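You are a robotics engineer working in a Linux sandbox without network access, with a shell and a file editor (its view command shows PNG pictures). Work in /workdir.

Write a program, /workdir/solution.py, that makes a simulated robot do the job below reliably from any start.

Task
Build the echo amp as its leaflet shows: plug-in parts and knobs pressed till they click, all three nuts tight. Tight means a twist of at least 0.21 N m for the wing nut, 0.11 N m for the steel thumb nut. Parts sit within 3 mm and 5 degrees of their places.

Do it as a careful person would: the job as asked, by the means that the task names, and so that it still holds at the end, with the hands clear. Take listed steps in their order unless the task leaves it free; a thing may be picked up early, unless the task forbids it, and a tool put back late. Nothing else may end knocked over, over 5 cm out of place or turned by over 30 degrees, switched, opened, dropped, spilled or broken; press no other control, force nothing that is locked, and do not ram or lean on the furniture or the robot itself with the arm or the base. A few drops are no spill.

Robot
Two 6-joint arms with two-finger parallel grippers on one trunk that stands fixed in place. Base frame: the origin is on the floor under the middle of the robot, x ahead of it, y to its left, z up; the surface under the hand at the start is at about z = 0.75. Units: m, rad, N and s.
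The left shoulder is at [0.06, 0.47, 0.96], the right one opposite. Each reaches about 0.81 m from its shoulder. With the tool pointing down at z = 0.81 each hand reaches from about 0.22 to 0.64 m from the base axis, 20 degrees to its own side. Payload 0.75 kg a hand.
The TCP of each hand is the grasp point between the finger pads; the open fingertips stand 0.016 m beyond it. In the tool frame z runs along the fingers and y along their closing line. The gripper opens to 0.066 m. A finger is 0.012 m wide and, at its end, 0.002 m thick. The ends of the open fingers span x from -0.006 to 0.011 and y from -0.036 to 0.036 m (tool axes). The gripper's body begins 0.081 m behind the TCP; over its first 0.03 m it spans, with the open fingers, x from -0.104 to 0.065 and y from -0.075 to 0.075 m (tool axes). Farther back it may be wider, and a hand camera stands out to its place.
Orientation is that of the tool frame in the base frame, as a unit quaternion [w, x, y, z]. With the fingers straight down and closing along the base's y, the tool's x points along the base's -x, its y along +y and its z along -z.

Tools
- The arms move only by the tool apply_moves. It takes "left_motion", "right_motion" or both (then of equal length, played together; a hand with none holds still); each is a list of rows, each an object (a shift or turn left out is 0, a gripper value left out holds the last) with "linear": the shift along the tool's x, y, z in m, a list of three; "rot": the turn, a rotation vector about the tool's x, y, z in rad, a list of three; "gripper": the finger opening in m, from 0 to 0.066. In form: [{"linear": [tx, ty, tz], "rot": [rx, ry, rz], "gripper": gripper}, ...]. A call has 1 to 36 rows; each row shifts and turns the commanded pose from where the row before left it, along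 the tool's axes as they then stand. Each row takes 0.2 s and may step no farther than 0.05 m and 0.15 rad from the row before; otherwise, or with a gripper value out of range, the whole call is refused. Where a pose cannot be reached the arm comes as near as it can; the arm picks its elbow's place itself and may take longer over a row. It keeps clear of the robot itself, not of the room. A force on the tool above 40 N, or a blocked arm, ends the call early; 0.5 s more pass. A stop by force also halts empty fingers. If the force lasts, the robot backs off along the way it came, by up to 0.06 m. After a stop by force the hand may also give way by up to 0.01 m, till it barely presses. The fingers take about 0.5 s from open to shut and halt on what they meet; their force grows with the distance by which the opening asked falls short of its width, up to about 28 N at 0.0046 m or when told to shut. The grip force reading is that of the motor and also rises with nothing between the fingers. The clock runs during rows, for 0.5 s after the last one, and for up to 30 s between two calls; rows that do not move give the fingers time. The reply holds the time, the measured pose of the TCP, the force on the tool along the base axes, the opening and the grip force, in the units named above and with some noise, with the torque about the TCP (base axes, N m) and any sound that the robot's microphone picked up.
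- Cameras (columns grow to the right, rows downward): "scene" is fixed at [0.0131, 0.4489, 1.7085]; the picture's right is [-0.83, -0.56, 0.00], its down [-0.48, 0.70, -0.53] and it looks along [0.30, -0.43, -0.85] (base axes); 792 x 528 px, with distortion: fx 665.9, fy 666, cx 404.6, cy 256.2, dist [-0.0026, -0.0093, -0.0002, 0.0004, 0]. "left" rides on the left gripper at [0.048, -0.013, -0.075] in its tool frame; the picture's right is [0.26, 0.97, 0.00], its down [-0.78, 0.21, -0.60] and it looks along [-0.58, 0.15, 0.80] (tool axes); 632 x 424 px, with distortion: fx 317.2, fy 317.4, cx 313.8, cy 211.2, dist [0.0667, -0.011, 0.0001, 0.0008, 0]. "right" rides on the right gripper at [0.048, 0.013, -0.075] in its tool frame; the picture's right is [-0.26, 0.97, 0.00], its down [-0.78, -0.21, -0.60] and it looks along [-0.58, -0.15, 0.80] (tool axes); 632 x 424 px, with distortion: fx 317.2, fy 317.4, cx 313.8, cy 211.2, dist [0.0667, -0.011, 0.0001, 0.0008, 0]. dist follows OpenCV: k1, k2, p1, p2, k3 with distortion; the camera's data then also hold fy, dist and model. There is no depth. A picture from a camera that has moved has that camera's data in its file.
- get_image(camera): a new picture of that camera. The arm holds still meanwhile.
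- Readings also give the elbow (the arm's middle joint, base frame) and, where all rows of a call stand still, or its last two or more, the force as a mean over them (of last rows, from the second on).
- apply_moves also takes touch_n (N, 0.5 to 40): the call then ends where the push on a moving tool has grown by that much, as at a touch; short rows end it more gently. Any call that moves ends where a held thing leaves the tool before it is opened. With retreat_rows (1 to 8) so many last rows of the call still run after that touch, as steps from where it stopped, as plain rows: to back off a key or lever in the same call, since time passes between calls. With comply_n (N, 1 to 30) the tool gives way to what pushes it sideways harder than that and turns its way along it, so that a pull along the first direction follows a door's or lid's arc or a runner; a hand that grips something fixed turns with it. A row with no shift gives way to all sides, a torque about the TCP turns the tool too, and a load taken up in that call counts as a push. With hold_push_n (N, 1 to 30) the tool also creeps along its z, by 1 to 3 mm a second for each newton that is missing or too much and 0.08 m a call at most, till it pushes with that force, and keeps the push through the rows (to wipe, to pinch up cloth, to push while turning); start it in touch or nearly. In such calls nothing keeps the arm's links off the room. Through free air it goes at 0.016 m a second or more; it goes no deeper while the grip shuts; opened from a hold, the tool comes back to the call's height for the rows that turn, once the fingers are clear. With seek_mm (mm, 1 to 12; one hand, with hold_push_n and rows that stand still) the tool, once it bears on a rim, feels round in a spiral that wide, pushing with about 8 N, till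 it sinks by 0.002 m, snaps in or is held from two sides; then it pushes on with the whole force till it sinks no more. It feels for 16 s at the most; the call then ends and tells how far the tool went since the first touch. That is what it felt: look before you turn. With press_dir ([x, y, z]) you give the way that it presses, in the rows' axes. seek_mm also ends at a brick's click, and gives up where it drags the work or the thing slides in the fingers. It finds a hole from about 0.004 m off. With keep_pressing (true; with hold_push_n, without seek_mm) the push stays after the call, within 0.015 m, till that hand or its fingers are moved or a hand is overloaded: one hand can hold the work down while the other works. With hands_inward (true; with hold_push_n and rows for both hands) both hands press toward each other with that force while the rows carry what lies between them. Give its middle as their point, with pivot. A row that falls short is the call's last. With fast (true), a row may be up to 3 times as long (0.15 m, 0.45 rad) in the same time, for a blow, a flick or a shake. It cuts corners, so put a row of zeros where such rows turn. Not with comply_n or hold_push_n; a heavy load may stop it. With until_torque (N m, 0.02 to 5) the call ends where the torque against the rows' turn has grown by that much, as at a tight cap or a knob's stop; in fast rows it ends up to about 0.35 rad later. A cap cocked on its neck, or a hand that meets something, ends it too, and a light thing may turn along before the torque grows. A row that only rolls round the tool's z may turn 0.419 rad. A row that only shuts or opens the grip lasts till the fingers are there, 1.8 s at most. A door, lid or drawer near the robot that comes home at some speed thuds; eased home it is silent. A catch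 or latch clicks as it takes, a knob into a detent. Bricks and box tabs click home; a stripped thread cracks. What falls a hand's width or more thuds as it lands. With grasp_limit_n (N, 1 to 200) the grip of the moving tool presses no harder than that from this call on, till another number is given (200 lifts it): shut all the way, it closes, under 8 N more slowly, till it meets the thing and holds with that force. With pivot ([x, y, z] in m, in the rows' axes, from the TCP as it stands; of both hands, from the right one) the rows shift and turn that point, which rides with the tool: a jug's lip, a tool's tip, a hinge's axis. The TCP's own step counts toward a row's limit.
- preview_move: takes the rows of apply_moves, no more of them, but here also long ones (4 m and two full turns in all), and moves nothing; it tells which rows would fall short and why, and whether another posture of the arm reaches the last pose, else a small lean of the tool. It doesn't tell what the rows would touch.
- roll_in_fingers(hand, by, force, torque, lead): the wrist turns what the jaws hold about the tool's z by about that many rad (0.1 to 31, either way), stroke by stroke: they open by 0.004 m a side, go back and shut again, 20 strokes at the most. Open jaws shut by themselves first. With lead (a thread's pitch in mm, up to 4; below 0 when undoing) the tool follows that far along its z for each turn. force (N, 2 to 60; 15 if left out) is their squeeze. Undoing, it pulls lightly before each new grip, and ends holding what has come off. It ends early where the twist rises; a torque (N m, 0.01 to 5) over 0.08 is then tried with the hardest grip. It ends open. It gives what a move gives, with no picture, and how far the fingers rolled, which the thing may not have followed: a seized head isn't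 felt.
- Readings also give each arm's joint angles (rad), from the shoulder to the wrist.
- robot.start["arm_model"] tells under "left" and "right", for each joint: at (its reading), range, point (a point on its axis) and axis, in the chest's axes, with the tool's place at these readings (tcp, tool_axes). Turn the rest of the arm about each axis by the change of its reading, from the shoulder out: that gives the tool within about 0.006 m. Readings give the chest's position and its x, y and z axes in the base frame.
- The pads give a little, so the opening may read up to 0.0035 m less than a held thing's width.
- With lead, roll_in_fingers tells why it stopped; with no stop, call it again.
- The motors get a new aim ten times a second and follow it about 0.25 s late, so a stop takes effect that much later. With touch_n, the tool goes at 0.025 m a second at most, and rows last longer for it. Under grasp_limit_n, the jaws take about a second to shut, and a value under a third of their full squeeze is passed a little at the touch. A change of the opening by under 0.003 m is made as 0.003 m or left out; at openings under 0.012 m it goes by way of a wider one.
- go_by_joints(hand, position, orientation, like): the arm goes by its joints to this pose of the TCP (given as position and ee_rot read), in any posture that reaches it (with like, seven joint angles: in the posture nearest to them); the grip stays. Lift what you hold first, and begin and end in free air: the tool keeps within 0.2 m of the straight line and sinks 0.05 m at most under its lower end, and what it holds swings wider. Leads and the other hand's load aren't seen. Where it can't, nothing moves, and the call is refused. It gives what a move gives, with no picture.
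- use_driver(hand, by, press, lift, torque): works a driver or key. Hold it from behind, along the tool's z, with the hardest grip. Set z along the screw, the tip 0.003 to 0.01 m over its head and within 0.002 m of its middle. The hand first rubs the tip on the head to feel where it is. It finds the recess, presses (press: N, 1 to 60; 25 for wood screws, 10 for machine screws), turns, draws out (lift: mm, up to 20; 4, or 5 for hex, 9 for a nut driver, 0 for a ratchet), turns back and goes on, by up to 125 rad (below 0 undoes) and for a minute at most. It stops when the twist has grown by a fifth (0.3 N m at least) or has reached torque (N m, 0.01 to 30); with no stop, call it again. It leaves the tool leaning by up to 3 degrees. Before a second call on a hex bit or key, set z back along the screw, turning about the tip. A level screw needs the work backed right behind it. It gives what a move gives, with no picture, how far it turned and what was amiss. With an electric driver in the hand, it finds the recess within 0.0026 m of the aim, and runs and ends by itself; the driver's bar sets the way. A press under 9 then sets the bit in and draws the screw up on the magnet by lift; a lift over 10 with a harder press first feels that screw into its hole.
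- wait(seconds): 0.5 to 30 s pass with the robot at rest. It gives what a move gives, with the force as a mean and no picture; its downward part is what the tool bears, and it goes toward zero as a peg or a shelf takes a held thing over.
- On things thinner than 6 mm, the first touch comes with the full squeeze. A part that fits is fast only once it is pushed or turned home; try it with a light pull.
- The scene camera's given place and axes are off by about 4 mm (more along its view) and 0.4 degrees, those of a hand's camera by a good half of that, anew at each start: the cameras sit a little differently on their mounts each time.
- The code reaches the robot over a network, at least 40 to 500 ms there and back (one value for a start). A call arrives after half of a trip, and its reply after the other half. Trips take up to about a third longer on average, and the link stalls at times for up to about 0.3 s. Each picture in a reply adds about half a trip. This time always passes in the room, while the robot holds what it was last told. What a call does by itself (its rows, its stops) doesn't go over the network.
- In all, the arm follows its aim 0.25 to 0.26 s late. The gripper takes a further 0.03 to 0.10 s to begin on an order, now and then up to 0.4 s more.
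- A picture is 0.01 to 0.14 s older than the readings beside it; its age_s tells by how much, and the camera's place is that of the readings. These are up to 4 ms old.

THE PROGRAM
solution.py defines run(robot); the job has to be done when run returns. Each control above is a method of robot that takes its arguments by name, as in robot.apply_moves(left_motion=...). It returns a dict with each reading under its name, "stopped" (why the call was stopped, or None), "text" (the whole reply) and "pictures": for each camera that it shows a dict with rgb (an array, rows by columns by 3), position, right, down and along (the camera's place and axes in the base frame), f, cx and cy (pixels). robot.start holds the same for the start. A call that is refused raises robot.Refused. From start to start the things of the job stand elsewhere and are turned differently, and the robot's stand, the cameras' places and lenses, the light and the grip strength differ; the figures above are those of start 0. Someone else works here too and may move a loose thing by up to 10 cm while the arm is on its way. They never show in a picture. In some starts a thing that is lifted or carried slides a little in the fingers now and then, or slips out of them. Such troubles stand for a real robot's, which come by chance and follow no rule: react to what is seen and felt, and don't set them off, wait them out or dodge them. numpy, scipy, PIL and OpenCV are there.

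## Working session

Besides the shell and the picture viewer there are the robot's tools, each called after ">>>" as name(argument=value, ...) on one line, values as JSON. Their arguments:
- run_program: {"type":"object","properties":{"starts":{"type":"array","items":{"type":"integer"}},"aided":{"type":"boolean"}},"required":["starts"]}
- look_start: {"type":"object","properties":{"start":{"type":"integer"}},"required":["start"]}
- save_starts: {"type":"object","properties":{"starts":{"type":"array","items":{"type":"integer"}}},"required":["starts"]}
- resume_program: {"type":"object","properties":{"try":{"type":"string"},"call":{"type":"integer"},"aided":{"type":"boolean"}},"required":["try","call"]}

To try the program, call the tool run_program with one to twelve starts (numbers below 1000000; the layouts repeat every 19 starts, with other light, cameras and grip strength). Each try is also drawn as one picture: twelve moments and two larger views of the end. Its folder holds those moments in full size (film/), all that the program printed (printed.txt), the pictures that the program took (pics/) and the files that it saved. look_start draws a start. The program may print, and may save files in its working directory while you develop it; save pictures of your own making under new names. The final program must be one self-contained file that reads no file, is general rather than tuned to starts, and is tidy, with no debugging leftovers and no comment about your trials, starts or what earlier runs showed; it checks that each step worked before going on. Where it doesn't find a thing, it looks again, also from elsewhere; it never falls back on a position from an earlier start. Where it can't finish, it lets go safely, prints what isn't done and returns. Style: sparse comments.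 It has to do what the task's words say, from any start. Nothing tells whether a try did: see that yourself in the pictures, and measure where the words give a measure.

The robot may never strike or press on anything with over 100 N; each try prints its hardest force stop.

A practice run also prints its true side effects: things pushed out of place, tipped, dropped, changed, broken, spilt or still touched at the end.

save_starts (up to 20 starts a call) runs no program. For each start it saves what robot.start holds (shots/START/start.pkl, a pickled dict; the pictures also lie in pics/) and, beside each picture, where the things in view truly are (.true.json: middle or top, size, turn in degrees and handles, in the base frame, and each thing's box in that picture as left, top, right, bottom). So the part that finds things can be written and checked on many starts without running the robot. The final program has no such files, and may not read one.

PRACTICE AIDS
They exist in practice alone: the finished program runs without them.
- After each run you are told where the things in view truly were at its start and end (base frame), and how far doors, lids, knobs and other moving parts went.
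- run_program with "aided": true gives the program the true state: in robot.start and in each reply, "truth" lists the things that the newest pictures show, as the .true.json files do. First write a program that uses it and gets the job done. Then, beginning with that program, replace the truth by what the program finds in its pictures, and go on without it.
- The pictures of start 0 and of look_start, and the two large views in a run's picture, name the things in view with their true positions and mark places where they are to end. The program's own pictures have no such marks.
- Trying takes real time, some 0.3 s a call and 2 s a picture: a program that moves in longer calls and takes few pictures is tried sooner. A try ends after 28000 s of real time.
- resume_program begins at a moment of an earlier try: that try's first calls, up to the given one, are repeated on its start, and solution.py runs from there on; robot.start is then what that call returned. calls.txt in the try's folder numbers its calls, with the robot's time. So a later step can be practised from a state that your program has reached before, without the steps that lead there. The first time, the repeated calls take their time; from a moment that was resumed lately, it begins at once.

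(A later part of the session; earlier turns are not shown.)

```bash
cd /workdir/dev; cat src/p5_arm.py src/p6_room.py
```

```text
# ---------------------------------------------------------------- the arms

UPPER_ARM = np.array([59.55, 0.0, 300.0])
FOREARM, HAND_LENGTH = 300.0, 199.7
LOWEST = np.array([-3.0, -1.7, 0.0, -3.0, 0.25, -3.0])
HIGHEST = np.array([3.0, 1.2, 3.05, 3.0, 2.17, 3.0])
STRETCH = norm(UPPER_ARM) + FOREARM
WOBBLE = spread(0.25, 0.06)
HOP = 12.0
SWAY = 0.02
# A joint trails its aim by the sag, and by the friction band against its motion.
SAG = np.array([0, -18, -8, 0, 0, 0]) * 1e-3
BAND = np.array([2.5, 14, 9, 5, 5, 4]) * 1e-3
STIFFNESS = np.array([43, 265, 106, 10.4, 37, 10.4]) * 1e3


def chain(q):
    """Tool poses from the shoulder for joint angles (..., 6), with the joints' points and axes."""
    waist = about(Z, q[..., 0])
    fore = waist @ about(Y, q[..., 1] + q[..., 2])
    rolled = fore @ about(Z, q[..., 3])
    hand = rolled @ about(Y, q[..., 4]) @ about(Z, q[..., 5])
    elbow = waist @ about(Y, q[..., 1]) @ UPPER_ARM
    wrist = elbow + FOREARM * fore[..., Z]
    points = np.stack([0 * elbow, 0 * elbow, elbow, wrist, wrist, wrist], -2)
    axes = np.stack([waist[..., Z], waist[..., Y], waist[..., Y], fore[..., Z], rolled[..., Y], hand[..., Z]], -2)
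    return pose(wrist + HAND_LENGTH * hand[..., Z], hand), points, axes


def joints_for(T):
    """Joint angles for tool poses from the shoulder, and the reach to spare (below 0: out of reach)."""
    wrist = T[..., :3, 3] - HAND_LENGTH * T[..., :3, Z]
    upper, bend = norm(UPPER_ARM), np.arctan2(UPPER_ARM[X], UPPER_ARM[Z])
    elbow = np.arccos(np.clip((norm(wrist) ** 2 - upper ** 2 - FOREARM ** 2) / (2 * upper * FOREARM), -1, 1))
    waist = np.arctan2(wrist[..., Y], wrist[..., X])
    shoulder = np.arctan2(norm(wrist[..., :2]), wrist[..., Z]) - bend
    shoulder = shoulder - np.arctan2(FOREARM * np.sin(elbow), upper + FOREARM * np.cos(elbow))
    M = np.swapaxes(about(Z, waist) @ about(Y, shoulder + elbow + bend), -1, -2) @ T[..., :3, :3]
    q = np.stack([waist, shoulder, elbow + bend, np.arctan2(M[..., 1, 2], M[..., 0, 2]),
                  np.arccos(np.clip(M[..., 2, 2], -1, 1)), np.arctan2(M[..., 2, 1], -M[..., 2, 0])], -1)
    return q, np.minimum(STRETCH - norm(wrist), 200 * np.minimum(q - LOWEST, HIGHEST - q).min(-1))


def camera_pose(picture):
    u, _, vt = np.linalg.svd(np.array([picture[k] for k in ("right", "down", "along")], float).T)
    return pose(1000 * np.array(picture["position"], float), u @ vt)


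class Arm(Frame):
    """An arm as the frame of its tool. Its state: joint offsets, joint sag and what those leave unexplained."""

    def __init__(self, robot, kalman, name):
        self.robot, self.kalman, self.name, self.parent = robot, kalman, name, None
        start = robot.start
        model, chest = start["arm_model"][name], 1000 * np.array(start["chest position"])
        self.shoulder = 1000 * np.array(model["point"][1]) + chest.round()
        self.signs = np.array([-1, 1, 1, -1, 1, -1]) if name == "left" else np.ones(6)
        self.state = np.zeros(18)
        sag = np.array([0, 0.08, 0.2, 0.5, 0.5, 0]) * DEG
        self.slot = kalman.add(self, block_diag(np.eye(6) * (1.5 * DEG) ** 2, np.diag(sag ** 2), WOBBLE))
        self.held, self.hold, self.load, self.opening, self.heard, self.parked = None, None, 0.0, 66.0, "", False
        self.read, self.q, self.lead, self.offset, self.gain = None, None, np.zeros(6), np.zeros(6), (1, 1, 1)
        self.take_in(start)
        self.read = pose(1000 * np.array(model["tcp"]) + chest.round(), Rotation.from_matrix(
            np.array(model["tool_axes"]).T).as_matrix())
        self.mount = inverse(self.read) @ camera_pose(start["pictures"][name])
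        self.aim = self.exact_joints()
        self.camera = Frame(kalman, self, self.mount, spread(2.5, 0.25))
        self.refresh()

    def take_in(self, reply):
        w, x, y, z = reply[f"{self.name}_ee_rot"]
        self.reply = reply
        self.q = np.array(reply[f"{self.name}_joint angles"])[[0, 1, 3, 4, 5, 6]] * self.signs
        self.gap = 1000 * reply[f"{self.name}_finger_gap"]
        self.force = np.array(reply[f"{self.name}_contact_force"])
        self.moved_to(pose(1000 * np.array(reply[f"{self.name}_position"]), Rotation.from_quat([x, y, z, w]).as_matrix()))

    def moved_to(self, read):
        if self.read is not None:
            step = twist_between(self.read, read)
            self.forget(norm(step[:3]) / 150 + norm(step[3:]) / 1.5)
        self.read = read
        self.refresh()

    def forget(self, amount):
        kept, last = np.exp(-amount), slice(self.slot.stop - 6, self.slot.stop)
        self.state[12:] *= kept
        self.kalman.cov[last] *= kept
        self.kalman.cov[:, last] *= kept
        self.kalman.cov[last, last] += (1 - kept ** 2) * WOBBLE

    def torques(self, q):
        T, points, axes = chain(q)
        masses = [(points[2], 9, 2), (points[3], 6, 3), (apply(T, (-20, 0, -85)), 6, 6), (T[:3, 3], self.load, 6)]
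        return sum(weight / 1000 * (axes * np.cross(at - points, -UP)).sum(1) * (np.arange(6) < carriers)
                   for at, weight, carriers in masses)

    def bend(self, q):
        return self.state[:6] + self.state[6:12] * self.torques(q)

    def twists(self, q):
        T, points, axes = chain(q)
        return np.c_[np.cross(axes, T[:3, 3] - points), axes].T

    def refresh(self):
        unread = inverse(chain(self.q)[0]) @ shifted(self.read, -self.shoulder)
        self.local = nudged(shifted(chain(self.q + self.bend(self.q))[0] @ unread, self.shoulder), self.state[12:])

    def jacobian(self):
        J, twists = np.zeros((6, len(self.kalman.cov))), self.twists(self.q + self.bend(self.q))
        J[:, self.slot] = np.c_[twists, twists * self.torques(self.q), np.eye(6)]
        return J

    def correct(self, step):
        self.state += step
        self.refresh()

    def exact_joints(self):
        """The joint readings, made finer by the pose reading."""
        weight = np.r_[np.full(3, 1 / 0.04), np.full(3, 1 / 6e-4)]
        J = self.twists(self.q) * weight[:, None]
        miss = twist_between(shifted(chain(self.q)[0], self.shoulder), self.read) * weight
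        return self.q + np.linalg.solve(J.T @ J + np.eye(6) / 3e-4 ** 2, J.T @ miss)

    def spare_reach(self, T):
        return joints_for(shifted(T, -self.shoulder))[1]

    def joints(self, T):
        """The joint readings at which the tool truly has this pose."""
        q = joints_for(shifted(nudged(T, -self.state[12:]), -self.shoulder))[0]
        return q - self.bend(q)

    def trail(self, motion):
        return SAG + BAND * np.tanh(motion / 0.006) + self.lean_on(self.load * UP, self.place)

    def call(self, control, **arguments):
        reply = getattr(self.robot, control)(**arguments)
        self.take_in(reply)
        self.heard += "".join(line for line in reply["text"].splitlines() if line.startswith("heard"))
        if reply["stopped"] or "out of reach" in reply["text"]:
            self.aim, self.lead = self.exact_joints(), np.zeros(6)
        if reply["stopped"]:
            raise (Overloaded if "force" in reply["stopped"] else Stopped)(reply["stopped"])

    def follow(self, path, opening=None):
        """Plays joint aims as rows, one after another."""
        aims = [self.aim]
        for q in path:
            fine = chain(np.linspace(aims[-1], q, 21))[0]
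            shift, swing = norm(np.diff(fine[:, :3, 3], axis=0)), norm(np.diff(fine[:, :3, :3], axis=0)).max(1)
            count = int(max(20 * shift.max() / 46, 20 * swing.max() / 0.12, np.abs(q - aims[-1]).max() / 0.14)) + 1
            aims += list(np.linspace(aims[-1], q, count + 1)[1:])
        poses = chain(np.array(aims))[0]
        steps = [inverse(a) @ b for a, b in zip(poses, poses[1:])]
        self.opening = self.opening if opening is None else opening
        rows = [{"linear": (s[:3, 3] / 1000).tolist(), "rot": turn_vector(s[:3, :3]).tolist(),
                 "gripper": float(self.opening) / 1000} for s in steps]
        for k in range(0, len(rows), 36):
            self.aim = aims[min(k + 36, len(rows))]
            self.call("apply_moves", **{f"{self.name}_motion": rows[k:k + 36]})

    def grip(self, opening):
        try:
            self.follow([self.aim], opening)
        except Stopped:
            self.follow([self.aim], opening)

    def line(self, A, B, pace=25.0):
        """Joint angles along a straight way from one true pose to another."""
        step = twist_between(A, B)
        count = int(max(norm(step[:3]) / pace, norm(step[3:]) / 0.1)) + 1
        return [self.joints(nudged(A, step * (k + 1) / count)) for k in range(count)]

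    def go(self, q):
        """One smooth move of the joints to these aims."""
        T = shifted(chain(q)[0], self.shoulder)
        x, y, z, w = Rotation.from_matrix(T[:3, :3]).as_quat()
        before, self.aim = self.aim, q
        try:
            self.call("go_by_joints", hand=self.name, position=(T[:3, 3] / 1000).tolist(),
                      orientation=[w, x, y, z], like=np.insert(q * self.signs, 2, 0).tolist())
        except self.robot.Refused:
            self.aim = before
            self.follow([q, q])

    def reach(self, T):
        q = self.joints(T)
        self.go(q + self.lead + self.trail(q - self.exact_joints()))

    def land(self, T):
        """Comes down to T from a hop in which all joints move. They trail alike each time, so it learns."""
        q = self.joints(T)
        J = (lever(T[:3, 3], apply(T, PINCH)) @ self.twists(q))[:3]
        sway = np.r_[1, -np.linalg.solve(J[:, 1:4], J[:, 0]), 0, 2.5]
        size = self.held.shape.radius if self.held else 1
        up = self.joints(raised(T, HOP)) + SWAY * sway * min(1, 3.2 / np.abs(sway).max(), 80 / size)
        self.go(up + self.lead + self.trail(up - q))
        self.offset = self.lead + self.trail(q - up)
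        self.go(q + self.offset)
        self.lead = np.clip(self.lead + 0.5 * np.clip(q - self.exact_joints(), -0.006, 0.006), -0.012, 0.012)

    def sink(self, depth):
        """Goes on straight down after a landing."""
        q = self.aim - self.offset
        self.go(joints_for(raised(chain(q)[0], -depth))[0] + self.offset)

    def lean_on(self, force, point):
        """Leads the joints so that the tool, where it stands, bears on this point with this force."""
        wrench = np.r_[force, np.cross(point - self.place, force)]
        return self.twists(self.q).T @ wrench / STIFFNESS

    def rise(self, height):
        start, short = self.T, 0.0
        for _ in range(int(height / 40) + 4):
            if self.place[Z] > start[Z, 3] + height - 3:
                return
            part = min(height, self.place[Z] - start[Z, 3] + 40)
            self.reach(raised(start, part + short))
            short = np.clip(short + start[Z, 3] + part - self.place[Z], 0, 15)

    def twist(self, angle, pace, limit=np.inf):
        """Rolls in steps, by this angle or up to a torque. The joint is a spring: its lag tells the torque at each step."""
        start, turned, torques = self.aim, 0.0, [0.0]
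        angle = min(angle, HIGHEST[5] - start[5])
        while turned < angle and torques[-1] < limit:
            turned = min(turned + (pace if torques[-1] < 0.7 * limit else 0.13), angle)
            self.go(start + turned * np.eye(6)[5])
            torques.append((self.aim - self.exact_joints())[5] * STIFFNESS[5] / 1000)
        return np.array(torques[1:])

    def picture(self):
        picture = self.robot.get_image(camera=self.name)["pictures"][self.name]
        self.moved_to(camera_pose(picture) @ inverse(self.mount))
        return picture


# ---------------------------------------------------------------- room to move

def skin(near, far, pace):
    """Points on the sides of a frustum between two rectangles (z, x from, x to, y from, y to)."""
    points = []
    for z, x0, x1, y0, y1 in np.linspace(near, far, int(abs(far[0] - near[0]) / pace) + 2):
        points += [(x, y, z) for x in np.linspace(x0, x1, int((x1 - x0) / pace) + 2) for y in (y0, y1)]
        points += [(x, y, z) for y in np.linspace(y0, y1, int((y1 - y0) / pace) + 2)[1:-1] for x in (x0, x1)]
    return np.array(points)


def block(x0, x1, y0, y1, z0, z1, pace=11):
    axes = [np.linspace(a, b, int((b - a) / pace) + 2) for a, b in ((x0, x1), (y0, y1))]
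    return np.r_[[(x, y, z1) for x in axes[0] for y in axes[1]], skin((z0, x0, x1, y0, y1), (z1, x0, x1, y0, y1), 22)]


TIP_POINTS = skin((16, -3, 9, 0, 2.3), (-15, -13, 16, 0, 15.5), 3.5)
SHANK_POINTS = np.r_[skin(FINGER[1], FINGER[2], 7), skin(FINGER[2], FINGER[3], 12)]
BODY_POINTS = np.r_[block(-20, 32, -75, 75, -110, -78), block(40, 66, -27, 27, -95, -68),
                    block(-104, -60, -22, 22, -135, -88), block(-40, 40, -40, 40, -230, -110, 40)]
BODY_CORNERS = BODY_POINTS[ConvexHull(BODY_POINTS).vertices]
TRUNK_X = 150
TIGHT, EASY, WIDE = (1, 3, 7), (4, 8, 14), (14, 14, 22)


class Room:
    """A height map of the table and what stands on it, also grown sideways by some margins."""

    CORNER, SIZE = np.array([100, -900]), (850, 1700)

    def __init__(self, ground, bodies):
        self.maps = {0: ground.copy()}
        self.maps[0][:TRUNK_X - self.CORNER[X]] = 1100
        for shape, T in bodies:
            for hull in shape.hulls:
                self.stamp(self.maps[0], apply(T, hull))
        grown = self.maps[0]
        for margin in range(1, max(WIDE) + 1):
            grown = cv2.dilate(grown, cv2.getStructuringElement(cv2.MORPH_CROSS if margin % 2 == 0 else cv2.MORPH_RECT, (3, 3)))
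            if margin in TIGHT + EASY + WIDE:
                self.maps[margin] = grown

    @classmethod
    def stamp(cls, heights, points):
        cells = np.clip((points[:, :2] - cls.CORNER).round().astype(np.int32), 0, np.array(cls.SIZE) - 1)
        low, high = cells.min(0), cells.max(0) + 1
        mask = np.zeros(high - low, np.uint8)
        cv2.fillConvexPoly(mask, cv2.convexHull(np.ascontiguousarray((cells - low)[:, ::-1])), 1)
        patch = heights[low[0]:high[0], low[1]:high[1]]
        np.maximum(patch, mask * np.float32(points[:, Z].max()), out=patch)

    @classmethod
    def cells(cls, points):
        return tuple(np.clip((points[..., k] - cls.CORNER[k] + 0.5).astype(np.int32), 0, cls.SIZE[k] - 1) for k in (X, Y))

    def above(self, poses, points, margin):
        """For each pose, how far the lowest of its points stays above the map."""
        batches = (placed(np.float32(poses[k:k + 200]), np.float32(points)) for k in range(0, len(poses), 200))
        return np.concatenate([(batch[..., Z] - self.maps[margin][self.cells(batch)]).min(1) for batch in batches])

    def clearance(self, poses, opening, margins):
        """For each tool pose, how far the hand could still sink."""
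        least = self.above(poses, BODY_POINTS, margins[2]) - margins[2]
        for side in (-1, 1):
            fingers = shifted(poses, side * np.reshape(opening, (-1, 1)) / 2 * poses[:, :3, Y])
            for points, margin, spare in ((TIP_POINTS, margins[0], -1.5), (SHANK_POINTS, margins[1], margins[1])):
                least = np.minimum(least, self.above(fingers, points * (1, side, 1), margin) - spare)
        return least

    def free_radius(self, points):
        """How far these points are from the nearest thing or table edge."""
        radii = cv2.distanceTransform((self.maps[0] == TABLE_Z).astype(np.uint8), cv2.DIST_L2, 3)
        return radii[self.cells(points)]

    def opening(self, T, grip):
        """The widest handy opening for a grip with the tool at T."""
        for slack, margins in ((9, EASY), (7, EASY), (5, EASY), (5, TIGHT), (4, TIGHT), (3, TIGHT)):
            opening = opening_for(grip.width, min(slack, grip.slack))
            if self.clearance(T[None], opening, margins)[0] >= 0:
                break
        return opening


def opening_for(width, slack):
    return np.minimum(66.0, width + 2 * slack)


def grasp_costs(room, arm, poses, widths, lean_cost):
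    """How awkward each tool pose is for this arm; infinite where it is out of reach or room."""
    shape, poses = poses.shape[:-2], poses.reshape(-1, 4, 4)
    widths, lean = np.broadcast_to(widths, shape).ravel(), np.pi - tilt_of(poses)
    cost = np.full(len(poses), np.inf)
    left = np.nonzero((lean < 56 * DEG) & (np.abs(poses[:, Z, Y]) < 0.15))[0]
    left = left[(poses[left, X, :3] @ BODY_CORNERS.T).min(1) + poses[left, X, 3] > TRUNK_X + 25]
    spare = np.minimum(arm.spare_reach(poses[left]), arm.spare_reach(raised(poses[left], 40)) + 2)
    left, spare = left[spare > 14], spare[spare > 14]
    cost[left] = lean_cost * (lean[left] / (16 * DEG)) ** 2 + 2 * np.maximum(1 - spare / 50, 0) ** 2
    for slack, margins, fine in ((7, EASY, 1.0), (4, EASY, 2.0), (3, TIGHT, np.inf)):
        if len(left):
            left = left[room.clearance(poses[left], opening_for(widths[left], slack), margins) < 0]
            cost[left] += fine
    return cost.reshape(shape)


def hoisted(arm, T, height, drawn_in):
    """T lifted to a height and drawn toward the shoulder as far as the reach asks, or farther."""
    T = raised(T, max(height - T[Z, 3], 0))
    wrist = apply(T, (0, 0, -HAND_LENGTH)) - arm.shoulder
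    most = np.sqrt(max((STRETCH - 15) ** 2 - wrist[Z] ** 2, 1)) - drawn_in
    return shifted(T, -np.r_[unit(wrist[:2]), 0] * max(norm(wrist[:2]) - most, 0))


def route(room, arm, goal, opening, cargo):
    """Joint angles that lead to the goal over everything; cargo holds points of what the hand carries."""
    start, best = arm.T, (-np.inf, None)
    for height, drawn_in in itertools.product((825, 855, 890, 930, 980, 1040), (0, 120)):
        A, B = hoisted(arm, start, height, drawn_in), hoisted(arm, goal, height, drawn_in)
        if min(arm.spare_reach(A), arm.spare_reach(B)) < -10:
            continue
        a, b = arm.joints(A), arm.joints(B)
        path = arm.line(start, A) + list(np.linspace(a, b, int(np.abs(b - a).max() / 0.04) + 2)) + arm.line(B, goal)
        poses = shifted(chain(np.array(path) + arm.bend(a))[0], arm.shoulder)
        away = np.minimum(*(np.maximum(norm((poses - end)[:, :2, 3]), 100 * norm((poses - end)[:, :3, :3]).max(1))
                            for end in (start, goal)))
        spare = np.inf
        for chosen, margins, rise in ((away > 20, WIDE, 22), ((away > 6) & (away <= 20), EASY, 8)):
            if chosen.any():
                spare = min(spare, room.clearance(poses[chosen], opening, margins).min() - rise)
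                if len(cargo):
                    spare = min(spare, room.above(poses[chosen], cargo, margins[1]).min() - rise)
        if spare > best[0]:
            best = spare, arm.line(start, A, 40) + [a, b] + arm.line(B, goal, 40)
        if spare > 0:
            break
    if best[0] < -15:
        raise Failed("no free way for the arm")
    return best[1]
```

```bash
cd /workdir/dev; cat src/p7_find.py src/p8_world.py
```

```text
# ---------------------------------------------------------------- finding things

PACE = 2.0
CLUTTER = 12.0
PLAN = np.stack(np.meshgrid(np.arange(240, 800, PACE), np.arange(-800, 700, PACE), indexing="ij"), -1).astype(np.float32)


def resemblance(shades, shape):
    """How much shades look like a body, and how much they speak against its edge being near."""
    strange, like = strangeness(shades), likeness(shades, shape.colour)
    return strange * like, strange * (0.35 + 0.65 * like if shape.colour[3] > 0 else like)


class Scan:
    """A view that is searched for things not yet known. It leaves out what known bodies cover."""

    def __init__(self, view, bodies):
        self.view, self.bodies = view, []
        self.open = 1 - cv2.dilate(view.cover([]), np.ones((9, 9))).astype(np.float32)
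        self.leave_out(bodies)

    def leave_out(self, bodies):
        self.bodies += bodies
        self.open *= 1 - cv2.dilate(self.view.cover(bodies), np.ones((5, 5)))

    def plan(self, height):
        """The picture laid over the table's plan at this height: which cells it shows, and their shades."""
        camera, lens = np.float32(self.view.camera), self.view.lens
        drop, way = camera[Z, 3] - np.float32(TABLE_Z + height), PLAN - camera[:2, 3]
        local = way @ camera[:2, :3] - drop * camera[Z, :3]
        steep = way[..., X] ** 2 + way[..., Y] ** 2 < (1.5 * drop) ** 2
        seen = steep & (np.maximum(np.abs(local[..., X]), 1.5 * np.abs(local[..., Y])) < 1.1 * local[..., Z])
        pixels = np.full(PLAN.shape, -9, np.float32)
        pixels[seen] = lens.project(local[seen])
        shown = sample(self.open, pixels) > 0.99
        return shown, shade(sample(self.view.rgb, pixels)[shown] * self.view.gain)

    def window(self, shape, T, widen):
        """A coarse grid of pixels round a body, with their shades and whether they are open."""
        middle = apply(inverse(self.view.camera), apply(T, shape.middle))
        pace = max(1.0, shape.radius * self.view.lens.focal[0] / middle[Z] / 18)
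        half = int(widen * shape.radius * self.view.lens.focal[0] / middle[Z] / pace) + 4
        pixels = pixel_grid(*(u + pace * np.arange(-half, half + 1) for u in self.view.lens.project(middle)))
        return pixels, self.view.shades(pixels), sample(self.open, pixels)

    def stencil(self, shape, T, rays):
        """The body's colours in a window, its silhouette and a band round that."""
        _, index, colours = self.view.render(rays.reshape(-1, 3), [(shape, T)])
        inside = np.float32(index >= 0).reshape(rays.shape[:2])
        band = cv2.dilate(inside, np.ones((7, 7))) - cv2.dilate(inside, np.ones((3, 3)))
        return colours.reshape(*inside.shape, 4), inside, band

    def slide(self, shape, poses):
        """Shifts each pose along the table to where its silhouette fits best. Returns merits and poses."""
        pixels, shades, shown = self.window(shape, poses[0], 1.9)
        edge = len(pixels) // 5
        rays = self.view.rays(pixels[edge:-edge, edge:-edge])
        own, clutter = (np.float32(values * shown) for values in resemblance(shades, shape))
        found = []
        for T in poses:
            colours, inside, band = self.stencil(shape, T, rays)
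            weight = np.float32(inside * (0.25 + likeness(shade(colours), shape.colour)))
            merits = [cv2.matchTemplate(a, b, cv2.TM_CCORR) for a, b in
                      ((own, weight), (shown, weight), (clutter, band), (shown, band))]
            merits = merits[0] / (0.7 * merits[1] + 0.3 * weight.sum() + 1) - merits[2] / (merits[3] + 0.2 * band.sum() + 1)
            middle, best = apply(T, shape.middle), np.unravel_index(merits.argmax(), merits.shape)
            pixel = self.view.project(middle) + pixels[best] - pixels[edge, edge]
            found.append((merits.max(), shifted(T, self.view.on_level(pixel, middle[Z]) - middle)))
        return found

    def judge(self, shape, T):
        """How well the body explains its pixels, and how much of it is in sight."""
        pixels, shades, shown = self.window(shape, T, 1.05)
        colours, inside, band = self.stencil(shape, T, self.view.rays(pixels))
        strange = strangeness(shades)
        agreement = np.where(colours[..., 3] > 0, 0.3 + 0.7 * strange, strange) * likeness(shades, colours)
        clutter = resemblance(shades, shape)[1]
        merit = np.average(agreement, weights=inside * shown + 1e-6) - np.average(clutter, weights=band * shown + 1e-6)
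        return merit, (inside * shown).sum() / (inside.sum() + 1)

    def sharpness(self, shape, T):
        """How good a look this view gives of the body."""
        middle = apply(T, shape.middle)
        if not self.view.shows(middle):
            return 0.0
        pixels, _, shown = self.window(shape, T, 1.05)
        inside = self.stencil(shape, T, self.view.rays(pixels))[1]
        in_sight, size = (inside * shown).sum() / (inside.sum() + 1), np.sqrt(inside.sum()) * norm(pixels[0, 1] - pixels[0, 0])
        return in_sight ** 3 * size * unit(self.view.camera[:3, 3] - middle)[Z]


def seeds(scans, kind, allowed, count):
    """Points of the table where a patch of the body's colour and size shows."""
    shape, sums = kind.shape, np.zeros((3, *PLAN.shape[:2]), np.float32)
    for scan in scans:
        shown, shades = scan.plan(kind.perch + apply(kind.rests[-1], shape.heart)[Z])
        sums[:, shown] += (*resemblance(shades, shape), np.ones(len(shades)))
    size = 0.3 * np.sqrt(np.sort(shape.high - shape.low)[1:].prod()) / PACE
    own, clutter = (cv2.GaussianBlur(sums[k], (0, 0), sigma) / (cv2.GaussianBlur(sums[2], (0, 0), sigma) + 0.2)
                    for k, sigma in ((0, size), (1, 2.2 * size)))
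    merit = allowed * own * (1 - clutter) ** 3
    peaks = np.argwhere((merit == cv2.dilate(merit, np.ones((7, 7)))) & (merit > 0.005))
    return [np.r_[PLAN[i, j], TABLE_Z] for i, j in sorted(peaks, key=lambda peak: -merit[tuple(peak)])[:count]]


def best_scans(scans, shape, T, count):
    sharpness = np.array([scan.sharpness(shape, T) for scan in scans])
    return [k for k in np.argsort(-sharpness)[:count] if sharpness[k] > 0.15 * sharpness.max()]


def half_turned(T, shape):
    middle = apply(T, shape.middle)
    return shifted(spin(np.pi) @ shifted(T, -middle), middle)


def examine(scans, shape, T, cov):
    """Fits a guess to these views. Returns its merit and its pose."""
    for scan in scans:
        fit = scan.view.track(shape, T, cov, scan.bodies, 14 if shape.radius > 50 else 6)
        if fit.share > 0.45:
            T, cov = fit.T, np.linalg.inv(np.linalg.inv(cov) + 0.1 * fit.share ** 8 * fit.info)
    rows = []
    for scan in scans:
        fit = scan.view.track(shape, T, spread(1.5, 0.7), scan.bodies)
        rows.append((*scan.judge(shape, fit.T), fit.share))
    colours, in_sight, edges = np.transpose(rows)
    examine.last = np.round((colours.mean(), edges.mean(), in_sight.sum()), 2)
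    return (colours + edges) @ in_sight ** 2 / (in_sight @ in_sight + 0.15), T


def find(scans, kind, allowed, count, cov):
    """The best candidates for a kind of part, as merit and pose."""
    shape, leads, found = kind.shape, [], []

    def best_of(near, poses):
        return max(((*examine(near, shape, T, cov), examine.last) for T in poses), key=first)

    for point in seeds(scans, kind, allowed, count if shape.radius > 50 else 4 * count + 4):
        poses = shifted(kind.poses, point + kind.perch * UP)
        near = [scans[k] for k in best_scans(scans, shape, poses[0], 4)]
        guesses = [sorted(scan.slide(shape, poses), key=first, reverse=True)[:3] for scan in near[:2]]
        if guesses and max(guess[0][0] for guess in guesses) > 0:
            leads.append((best_of(near, [guess[0][1] for guess in guesses])[0], near, [T for _, T in sum(guesses, [])]))
    for _, near, poses in sorted(leads, key=first, reverse=True)[:count]:
        best = best_of(near, poses)
        for _ in range(3 if best[0] > 0.5 else 0):
            rest = kind.resting(best[1])
            near = [scans[k] for k in best_scans(scans, shape, rest, 4)] or near
            before, best = best[0], best_of(near, [rest, half_turned(rest, shape)] if len(kind.turns) == 1 else [rest])
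            if best[0] < before + 0.04:
                break
        found.append(best)
    return sorted(found, key=first, reverse=True)


def morph(cells, operation, size):
    disc = cv2.getStructuringElement(cv2.MORPH_ELLIPSE, (int(size / PACE) | 1,) * 2)
    return cv2.morphologyEx(cells.astype(np.uint8), operation, disc) > 0


def patch_areas(cells):
    """For each marked cell, the area of the patch that it belongs to."""
    _, labels, stats, _ = cv2.connectedComponentsWithStats(cells.astype(np.uint8))
    return cells * stats[labels, cv2.CC_STAT_AREA] * PACE ** 2


def relief(scans, bodies):
    """Heights over the plan of what is no part of the kit: low clutter, the leaning leaflet and the wall."""
    shown, bare = np.zeros((2, *PLAN.shape[:2]))
    for scan in scans:
        cells, shades = scan.plan(2)
        shown[cells] += 1
        bare[cells] += 1 - strangeness(shades)
    areas = patch_areas(morph(bare > 0.5 * shown, cv2.MORPH_OPEN, 26))
    clear = np.argwhere(areas > 0.15 * areas.max())
    table, known = np.zeros((2, *PLAN.shape[:2]), np.uint8)
    cv2.fillConvexPoly(table, cv2.convexHull(clear[:, ::-1].astype(np.int32)), 1)
    for shape, T in bodies:
        corners = (apply(T, np.vstack(shape.hulls))[:, :2] - PLAN[0, 0]) / PACE
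        cv2.fillConvexPoly(known, cv2.convexHull(corners[:, ::-1].round().astype(np.int32)), 1)
    odd = patch_areas((bare < 0.3 * shown) & (table > 0) & ~morph(known, cv2.MORPH_DILATE, 8)) > 50
    tall = odd & morph(morph(odd, cv2.MORPH_OPEN, 66), cv2.MORPH_DILATE, 30)
    behind = np.maximum.accumulate(tall & (PLAN[..., X] > 400), axis=0).cumsum(0) * PACE
    heights = np.where(table > 0, TABLE_Z + CLUTTER * odd, TABLE_Z - 1)
    heights = np.maximum(heights, (behind > 0) * (TABLE_Z + np.minimum(CLUTTER + behind / 0.215, 320)))
    heights[0], heights[int(np.percentile(clear[:, 0], 99)):] = TABLE_Z - 1, 1500
    return heights.astype(np.float32)


# ---------------------------------------------------------------- the table and its things

LYING = np.diag(np.r_[1, 1, 0.3, 0.6 * DEG, 0.6 * DEG, 3 * DEG] ** 2)
PROPPED = spread((1, 1, 3), (2, 2, 3))
UNCALIBRATED = spread((15, 15, 12), (4, 4, 6))
ROUGH = spread((6, 6, 1.5), (0.5, 0.5, 8))
SLIPPED = spread((3, 3, 3), (5, 5, 3))
NUDGED = spread((4, 4, 0.3), (0.5, 0.5, 6))
JOLTED = spread((0.7, 0.7, 0), (0, 0, 0.25))
SHOVED = spread((4, 4, 0), (0, 0, 2))
SET_DOWN = spread((1.5, 1.5, 0.3), (0.4, 0.4, 3))
SEATED = spread((0.6, 0.6, 0.2), (0.25, 0.25, 1))
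REGRASP = 3.0
LARGE_MARKS, SMALL_MARKS = (HOOD, MAIN, CHASSIS), (TONE, NUT, KNOB)
IN_HAND = spread((1.5, 0.6, 1.0), (1, 2, 1.5))
FINGERS = {side: finger_shape(side, 0) for side in (-1, 1)}
FINGER_COVERS = {side: finger_shape(side, 1.0) for side in (-1, 1)}


class Thing(Frame):
    def __init__(self, kalman, kind, T, cov):
        super().__init__(kalman, None, T, cov)
        self.kind, self.shape, self.name, self.mounted = kind, kind.shape, kind.name, kind is CHASSIS
        self.top_known, self.origin, self.regrasps = not kind.badge, T, 0

    @property
    def middle(self):
        return apply(self.T, self.shape.middle)

    @property
    def perched(self):
        return not self.parent and self.kind.perch > 2 and self.place[Z] > TABLE_Z + 2 and tilt_of(self.T) < 0.3


class Site:
    """Where a part belongs: on which other site, how high above its seat it enters, and which points must line up."""

    def __init__(self, kind, under, place, entry=0.0, keys=((0, 0, 0),), play=0.6, clicks=False, torque=0.0):
        self.kind, self.under, self.local, self.entry = kind, under, pose(place), entry
        self.keys, self.play, self.clicks, self.torque = np.array(keys, float), play, clicks, torque
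        self.part, self.arm, self.done = None, None, False

    @property
    def base(self):
        return self.under.part

    @property
    def T(self):
        return (self.base or self.under).T @ self.local

    def miss(self, thing):
        """How far the thing's key points are off sideways, and how high above the seat."""
        off = apply(inverse(self.T) @ thing.T, self.keys) - self.keys
        return norm(off[:, :2]).max(), off[:, Z].mean()

    def disown(self):
        """Counts the part as loose again."""
        self.part.attach(None)
        self.part.mounted, self.part = False, None

    def give_up(self):
        self.disown()
        raise Failed(f"the {self.kind.name} is not in its place")


def leaflet(chassis):
    """The sites in the order of the leaflet's steps."""
    def socket(kind, x, y, *_, **options):
        return Site(kind, main, (x, y, 1.6), 4.7, clicks=True, **options)

    root = Site(CHASSIS, None, (0, 0, 0))
    root.part = chassis
    tone = Site(TONE, root, (0, -46, 30), 8.5, [(-71, 6, 0), (71, 6, 0)], 0.8)
    main = Site(MAIN, root, (34, 30, 17.1), 8.5, [(-53, -22, 0), (53, -22, 0)], 0.8)
    return [Site(RING, root, (*POST, 7), 46), Site(DISC, root, (*POST, 33), 20),
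            Site(WING, root, (*POST, 41.7), 11.3, torque=0.21), tone, main,
            socket(FUSE, *SOCKETS["fuse"]), socket(RELAY, *SOCKETS["relay"]), *(socket(CAP, *at) for at in CAP_SOCKETS),
            socket(SINK, *SOCKETS["sink"], keys=[(-20, 0, 0), (20, 0, 0)]),
            socket(BLUE_MODULE, *SOCKETS["blue"]), socket(RED_MODULE, *SOCKETS["red"]),
            Site(HOOD, root, (0, 0, 7), 15.4, [(*at, 0) for at in STUDS], 0.9),
            *(Site(NUT, root, (*at, 61), 11, torque=0.11) for at in STUDS),
            *(Site(KNOB, tone, (x, 0, 33), 12, clicks=True) for x, _ in SHAFTS)]


class World:
    """The table with its things, as far as the cameras have shown them."""

    def __init__(self, robot):
        self.robot, self.kalman, self.things = robot, Filter(), []
        self.arms = [Arm(robot, self.kalman, name) for name in HANDS]
        self.ground, self.searched = np.full(Room.SIZE, TABLE_Z, np.float32), PLAN[..., X] < 660
        self.in_vain = 0

    @property
    def chassis(self):
        return self.things[0]

    def other(self, arm):
        return self.arms[arm is self.arms[0]]

    def add(self, kind, T, cov):
        self.things.append(Thing(self.kalman, kind, T, cov))
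        return self.things[-1]

    def lose(self, thing, how):
        """Strikes a loose thing off, so that it is looked for anew."""
        if not thing.mounted:
            self.things.remove(thing)
        raise Failed(f"the {thing.name} {how}")

    def all_of(self, kind):
        return [thing for thing in self.things if thing.kind is kind]

    def loose(self):
        return [thing for thing in self.things if not thing.mounted and not thing.parent]

    def bodies(self, without=()):
        return [(thing.shape, thing.T) for thing in self.things if thing not in without]

    def room(self, without=()):
        return Room(self.ground, [(t.shape, t.T) for t in self.things if t not in without and t.parent not in self.arms])

    def view(self, arm, picture=None):
        picture = picture or arm.picture()
        tool = inverse(arm.camera.local)
        own = [(FINGER_COVERS[side], tool @ pose((0, side * arm.gap / 2, 0))) for side in (-1, 1)]
        view = View(picture, arm.camera.T, own, arm.gain)
        arm.gain = view.gain
        return view

    def fit(self, view, H, shape, T, others, doubt=0):
        cov = self.kalman.doubt(H) + doubt
        J = view.jacobian(apply(T, shape.middle)[None], T[:3, 3])[0]
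        reach = min(3 * np.sqrt(np.linalg.eigvalsh(J @ cov @ J.T).max()), 45)
        return view.track(shape, T, cov, others, reach if reach > 4 else 0)

    def accept(self, view, arm, H, T, fit, floor):
        soften = np.linalg.inv(np.eye(6) + fit.info @ floor)
        self.kalman.update(H, soften @ fit.info, soften @ (fit.info @ twist_between(T, fit.T) + fit.pull))
        view.camera = arm.camera.T

    def measure(self, view, arm, thing, doubt=None, least=0.55):
        """Fits a known thing to the picture and, if it matches, learns from that. With doubt, it may have shifted."""
        if not view.shows(thing.middle, thing.shape.radius):
            return False
        T, others = thing.T, [(t.shape, t.T) for t in self.things if t is not thing]
        if thing.kind in (BLUE_MODULE, RED_MODULE) and thing.perched:
            others.append((RACK, T))
        H = thing.against(arm.camera)
        mover = self.chassis if doubt is SHOVED else thing
        thing.fit = fit = self.fit(view, H, thing.shape, T, others)
        if doubt is not None and fit.share < 0.9:
            A = lever(mover.place, thing.place)
            wider = self.fit(view, H, thing.shape, T, others, A @ doubt @ A.T)
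            if wider.share > max(fit.share + 0.08, 0.55) and wider.count > 60 * (doubt is SHOVED):
                thing.fit = fit = wider
        if fit.share < (0.4 if thing is arm.held else least) or fit.count < 15:
            return False
        step = twist_between(T, fit.T)
        surprise = (step @ fit.info @ step - 2 * np.trace(fit.info @ self.kalman.doubt(H))) / fit.count - 0.7
        if doubt is not None and surprise > 0:
            mover.loosen(doubt * min(surprise / 25, 1))
        size, ray = thing.shape.radius, thing.middle - view.camera[:3, 3]
        floor = spread(0.12, 0.15 / size / DEG)
        floor[:3, :3] += np.outer(ray, ray) * (0.2 / size) ** 2
        self.accept(view, arm, H, T, fit, floor)
        return True

    def measure_fingers(self, arm, picture=None):
        view = self.view(arm, picture)
        view.own = []
        for side in (-1, 1):
            T = arm.T @ pose((0, side * arm.gap / 2, 0))
            H = arm.against(arm.camera, T[:3, 3])
            fit = self.fit(view, H, FINGERS[side], T, [])
            if fit.share > 0.6:
                self.accept(view, arm, H, T, fit, spread(0.3, 0.3))

    def bearings(self, view, arm, but=None):
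        """Measures parts of the amp, which may have slid as a whole. Tells whether one was seen."""
        seen = False
        for kind in LARGE_MARKS + SMALL_MARKS:
            for mark in self.all_of(kind):
                if mark.mounted and mark is not but:
                    seen |= self.measure(view, arm, mark, SHOVED if kind in LARGE_MARKS and not seen else None)
        return seen

    def look(self, arm, thing, doubt=None, at_amp=False):
        """Measures a thing in a new picture, and the amp too if asked. Tells whether they were seen; a large thing may hide the amp."""
        view = self.view(arm)
        placed = not at_amp or self.bearings(view, arm, thing) or thing.shape.radius > 50
        return self.measure(view, arm, thing, doubt) and placed

    def recall(self, shot):
        """The view of an earlier picture, from where its camera is now believed to have been."""
        arm, reply, picture = shot
        arm.take_in(reply)
        arm.moved_to(camera_pose(picture) @ inverse(arm.mount))
        return self.view(arm, picture)

    def scans(self, shots, without=()):
        return [Scan(self.recall(shot), self.bodies(without)) for shot in shots]

    def sightings(self, shots):
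        """Guesses at the chassis in single pictures of an arm whose errors are still unknown, the best first."""
        found = []
        for shot in shots:
            scan = Scan(self.recall(shot), [])
            found += [(merit, T, shot) for merit, T, _ in find([scan], CHASSIS, PLAN[..., X] < 640, 2, UNCALIBRATED)[:1]]
            if found and found[-1][0] > 1.25:
                break
        return sorted((guess for guess in found if guess[0] > 0.75), key=lambda guess: -guess[0])

    def anchor(self, shots):
        """Finds the chassis, and by it the arms' largest errors."""
        found = [self.sightings([shot for shot in shots if shot[0] is arm]) for arm in self.arms]
        pairs = [(a, b) for a, b in itertools.product(*found) if norm(twist_between(a[1], b[1]) * (1, 1, 1, 0, 0, 250)) < 120]
        if not pairs:
            raise Failed("the chassis is not in sight")
        pair = max(pairs, key=lambda pair: pair[0][0] + pair[1][0])
        chassis = self.add(CHASSIS, CHASSIS.resting(pair[0][1]), spread((60, 60, 1), (0.1, 0.1, 20)))
        for _, T, shot in pair:
            view, arm = self.recall(shot), shot[0]
            H = chassis.against(arm.camera)
            fit = view.track(chassis.shape, chassis.T, self.kalman.doubt(H), start=T)
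            self.accept(view, arm, H, chassis.T, fit, spread(1, 0.5))
        self.study(shots, chassis)

    def study(self, shots, thing):
        """Measures a thing in all these pictures, the surest ones first."""
        for least in (0.8, 0.7, 0.55):
            shots = [shot for shot in shots if not self.measure(self.recall(shot), shot[0], thing, least=least)]

    def discover(self, shots, scans, kind):
        """Adds the missing things of a kind that the scans show."""
        count, cov, line = KIT[kind] - len(self.all_of(kind)), PROPPED if kind is TONE else LYING, ""
        grey = np.ptp(kind.shape.colour[:3]) < 20
        least = np.clip(1.07 - 0.07 * self.in_vain, 0.8, 1.0 if grey else 0.85)
        for merit, T, *dbg in find(scans, kind, self.searched, count + 2, cov + ROUGH):
            middle = apply(T, kind.shape.middle)
            if all(norm(middle - thing.middle) > 12 for thing in self.things):
                line += f" {merit:.2f}" + "*" * int(count and merit > least)
                if count and merit > least:
                    count -= 1
                    thing = self.add(kind, kind.resting(T), cov + ROUGH * (1, 1, 0, 0, 0, 1))
                    best = best_scans(scans, kind.shape, T, 3) if kind.shape.radius < 50 else range(len(shots))
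                    self.study([shots[k] for k in best], thing)
                    for scan in scans:
                        scan.leave_out([(thing.shape, thing.T)])
        print("|" + kind.name[:4] + line if line else "", end="")

    def chart(self, scans):
        """Maps what stands on the table besides the kit."""
        heights = relief(scans, self.bodies())
        self.searched = (heights >= TABLE_Z) & (heights <= TABLE_Z + CLUTTER) & (PLAN[..., X] > TABLE_EDGE - 10)
        cells = [np.clip((Room.CORNER[k] + np.arange(Room.SIZE[k]) - PLAN[0, 0, k]) / PACE + 0.5, 0, PLAN.shape[k] - 1)
                 for k in (X, Y)]
        self.ground = heights[np.ix_(*(axis.astype(int) for axis in cells))]
        for thing in self.things:
            if thing.perched:
                Room.stamp(self.ground, apply(thing.T, thing.shape.footprint(-6 if thing.kind is MAIN else 4)))

    def review(self, shots):
        """Forgets the loose things that are no longer where they were, and with a bare chassis everything."""
        for shot in shots:
            self.bearings(self.recall(shot), shot[0])
        doubtful = self.loose() + [self.chassis] * (len(self.loose()) == len(self.things) - 1)
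        scans = self.scans(shots, doubtful)
        for thing in doubtful:
            seen = [self.measure(self.recall(shots[k]), shots[k][0], thing, SET_DOWN, 0.6)
                    for k in best_scans(scans, thing.shape, thing.T, 4)]
            if seen and np.mean(seen) < 0.5:
                print("   gone", thing.name, seen)
                self.things = [other for other in self.things if other is not thing and thing.kind is not CHASSIS]

    def take_stock(self, shots):
        """Finds the kit in the pictures of a tour, the large parts first, as they teach the arms' errors."""
        if self.things:
            self.review(shots)
        if not self.things:
            self.anchor(shots)
        for kind in self.missing():
            if kind.shape.radius > 50:
                self.discover(shots, self.scans(shots), kind)
        scans = self.scans(shots)
        self.chart(scans)
        for _ in range(2):
            for kind in self.missing():
                self.discover(shots, scans, kind)
            self.chart(scans)
        self.in_vain = self.in_vain + 1 if self.missing() else 0

    def missing(self):
        return [kind for kind, count in KIT.items() if len(self.all_of(kind)) < count]
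```

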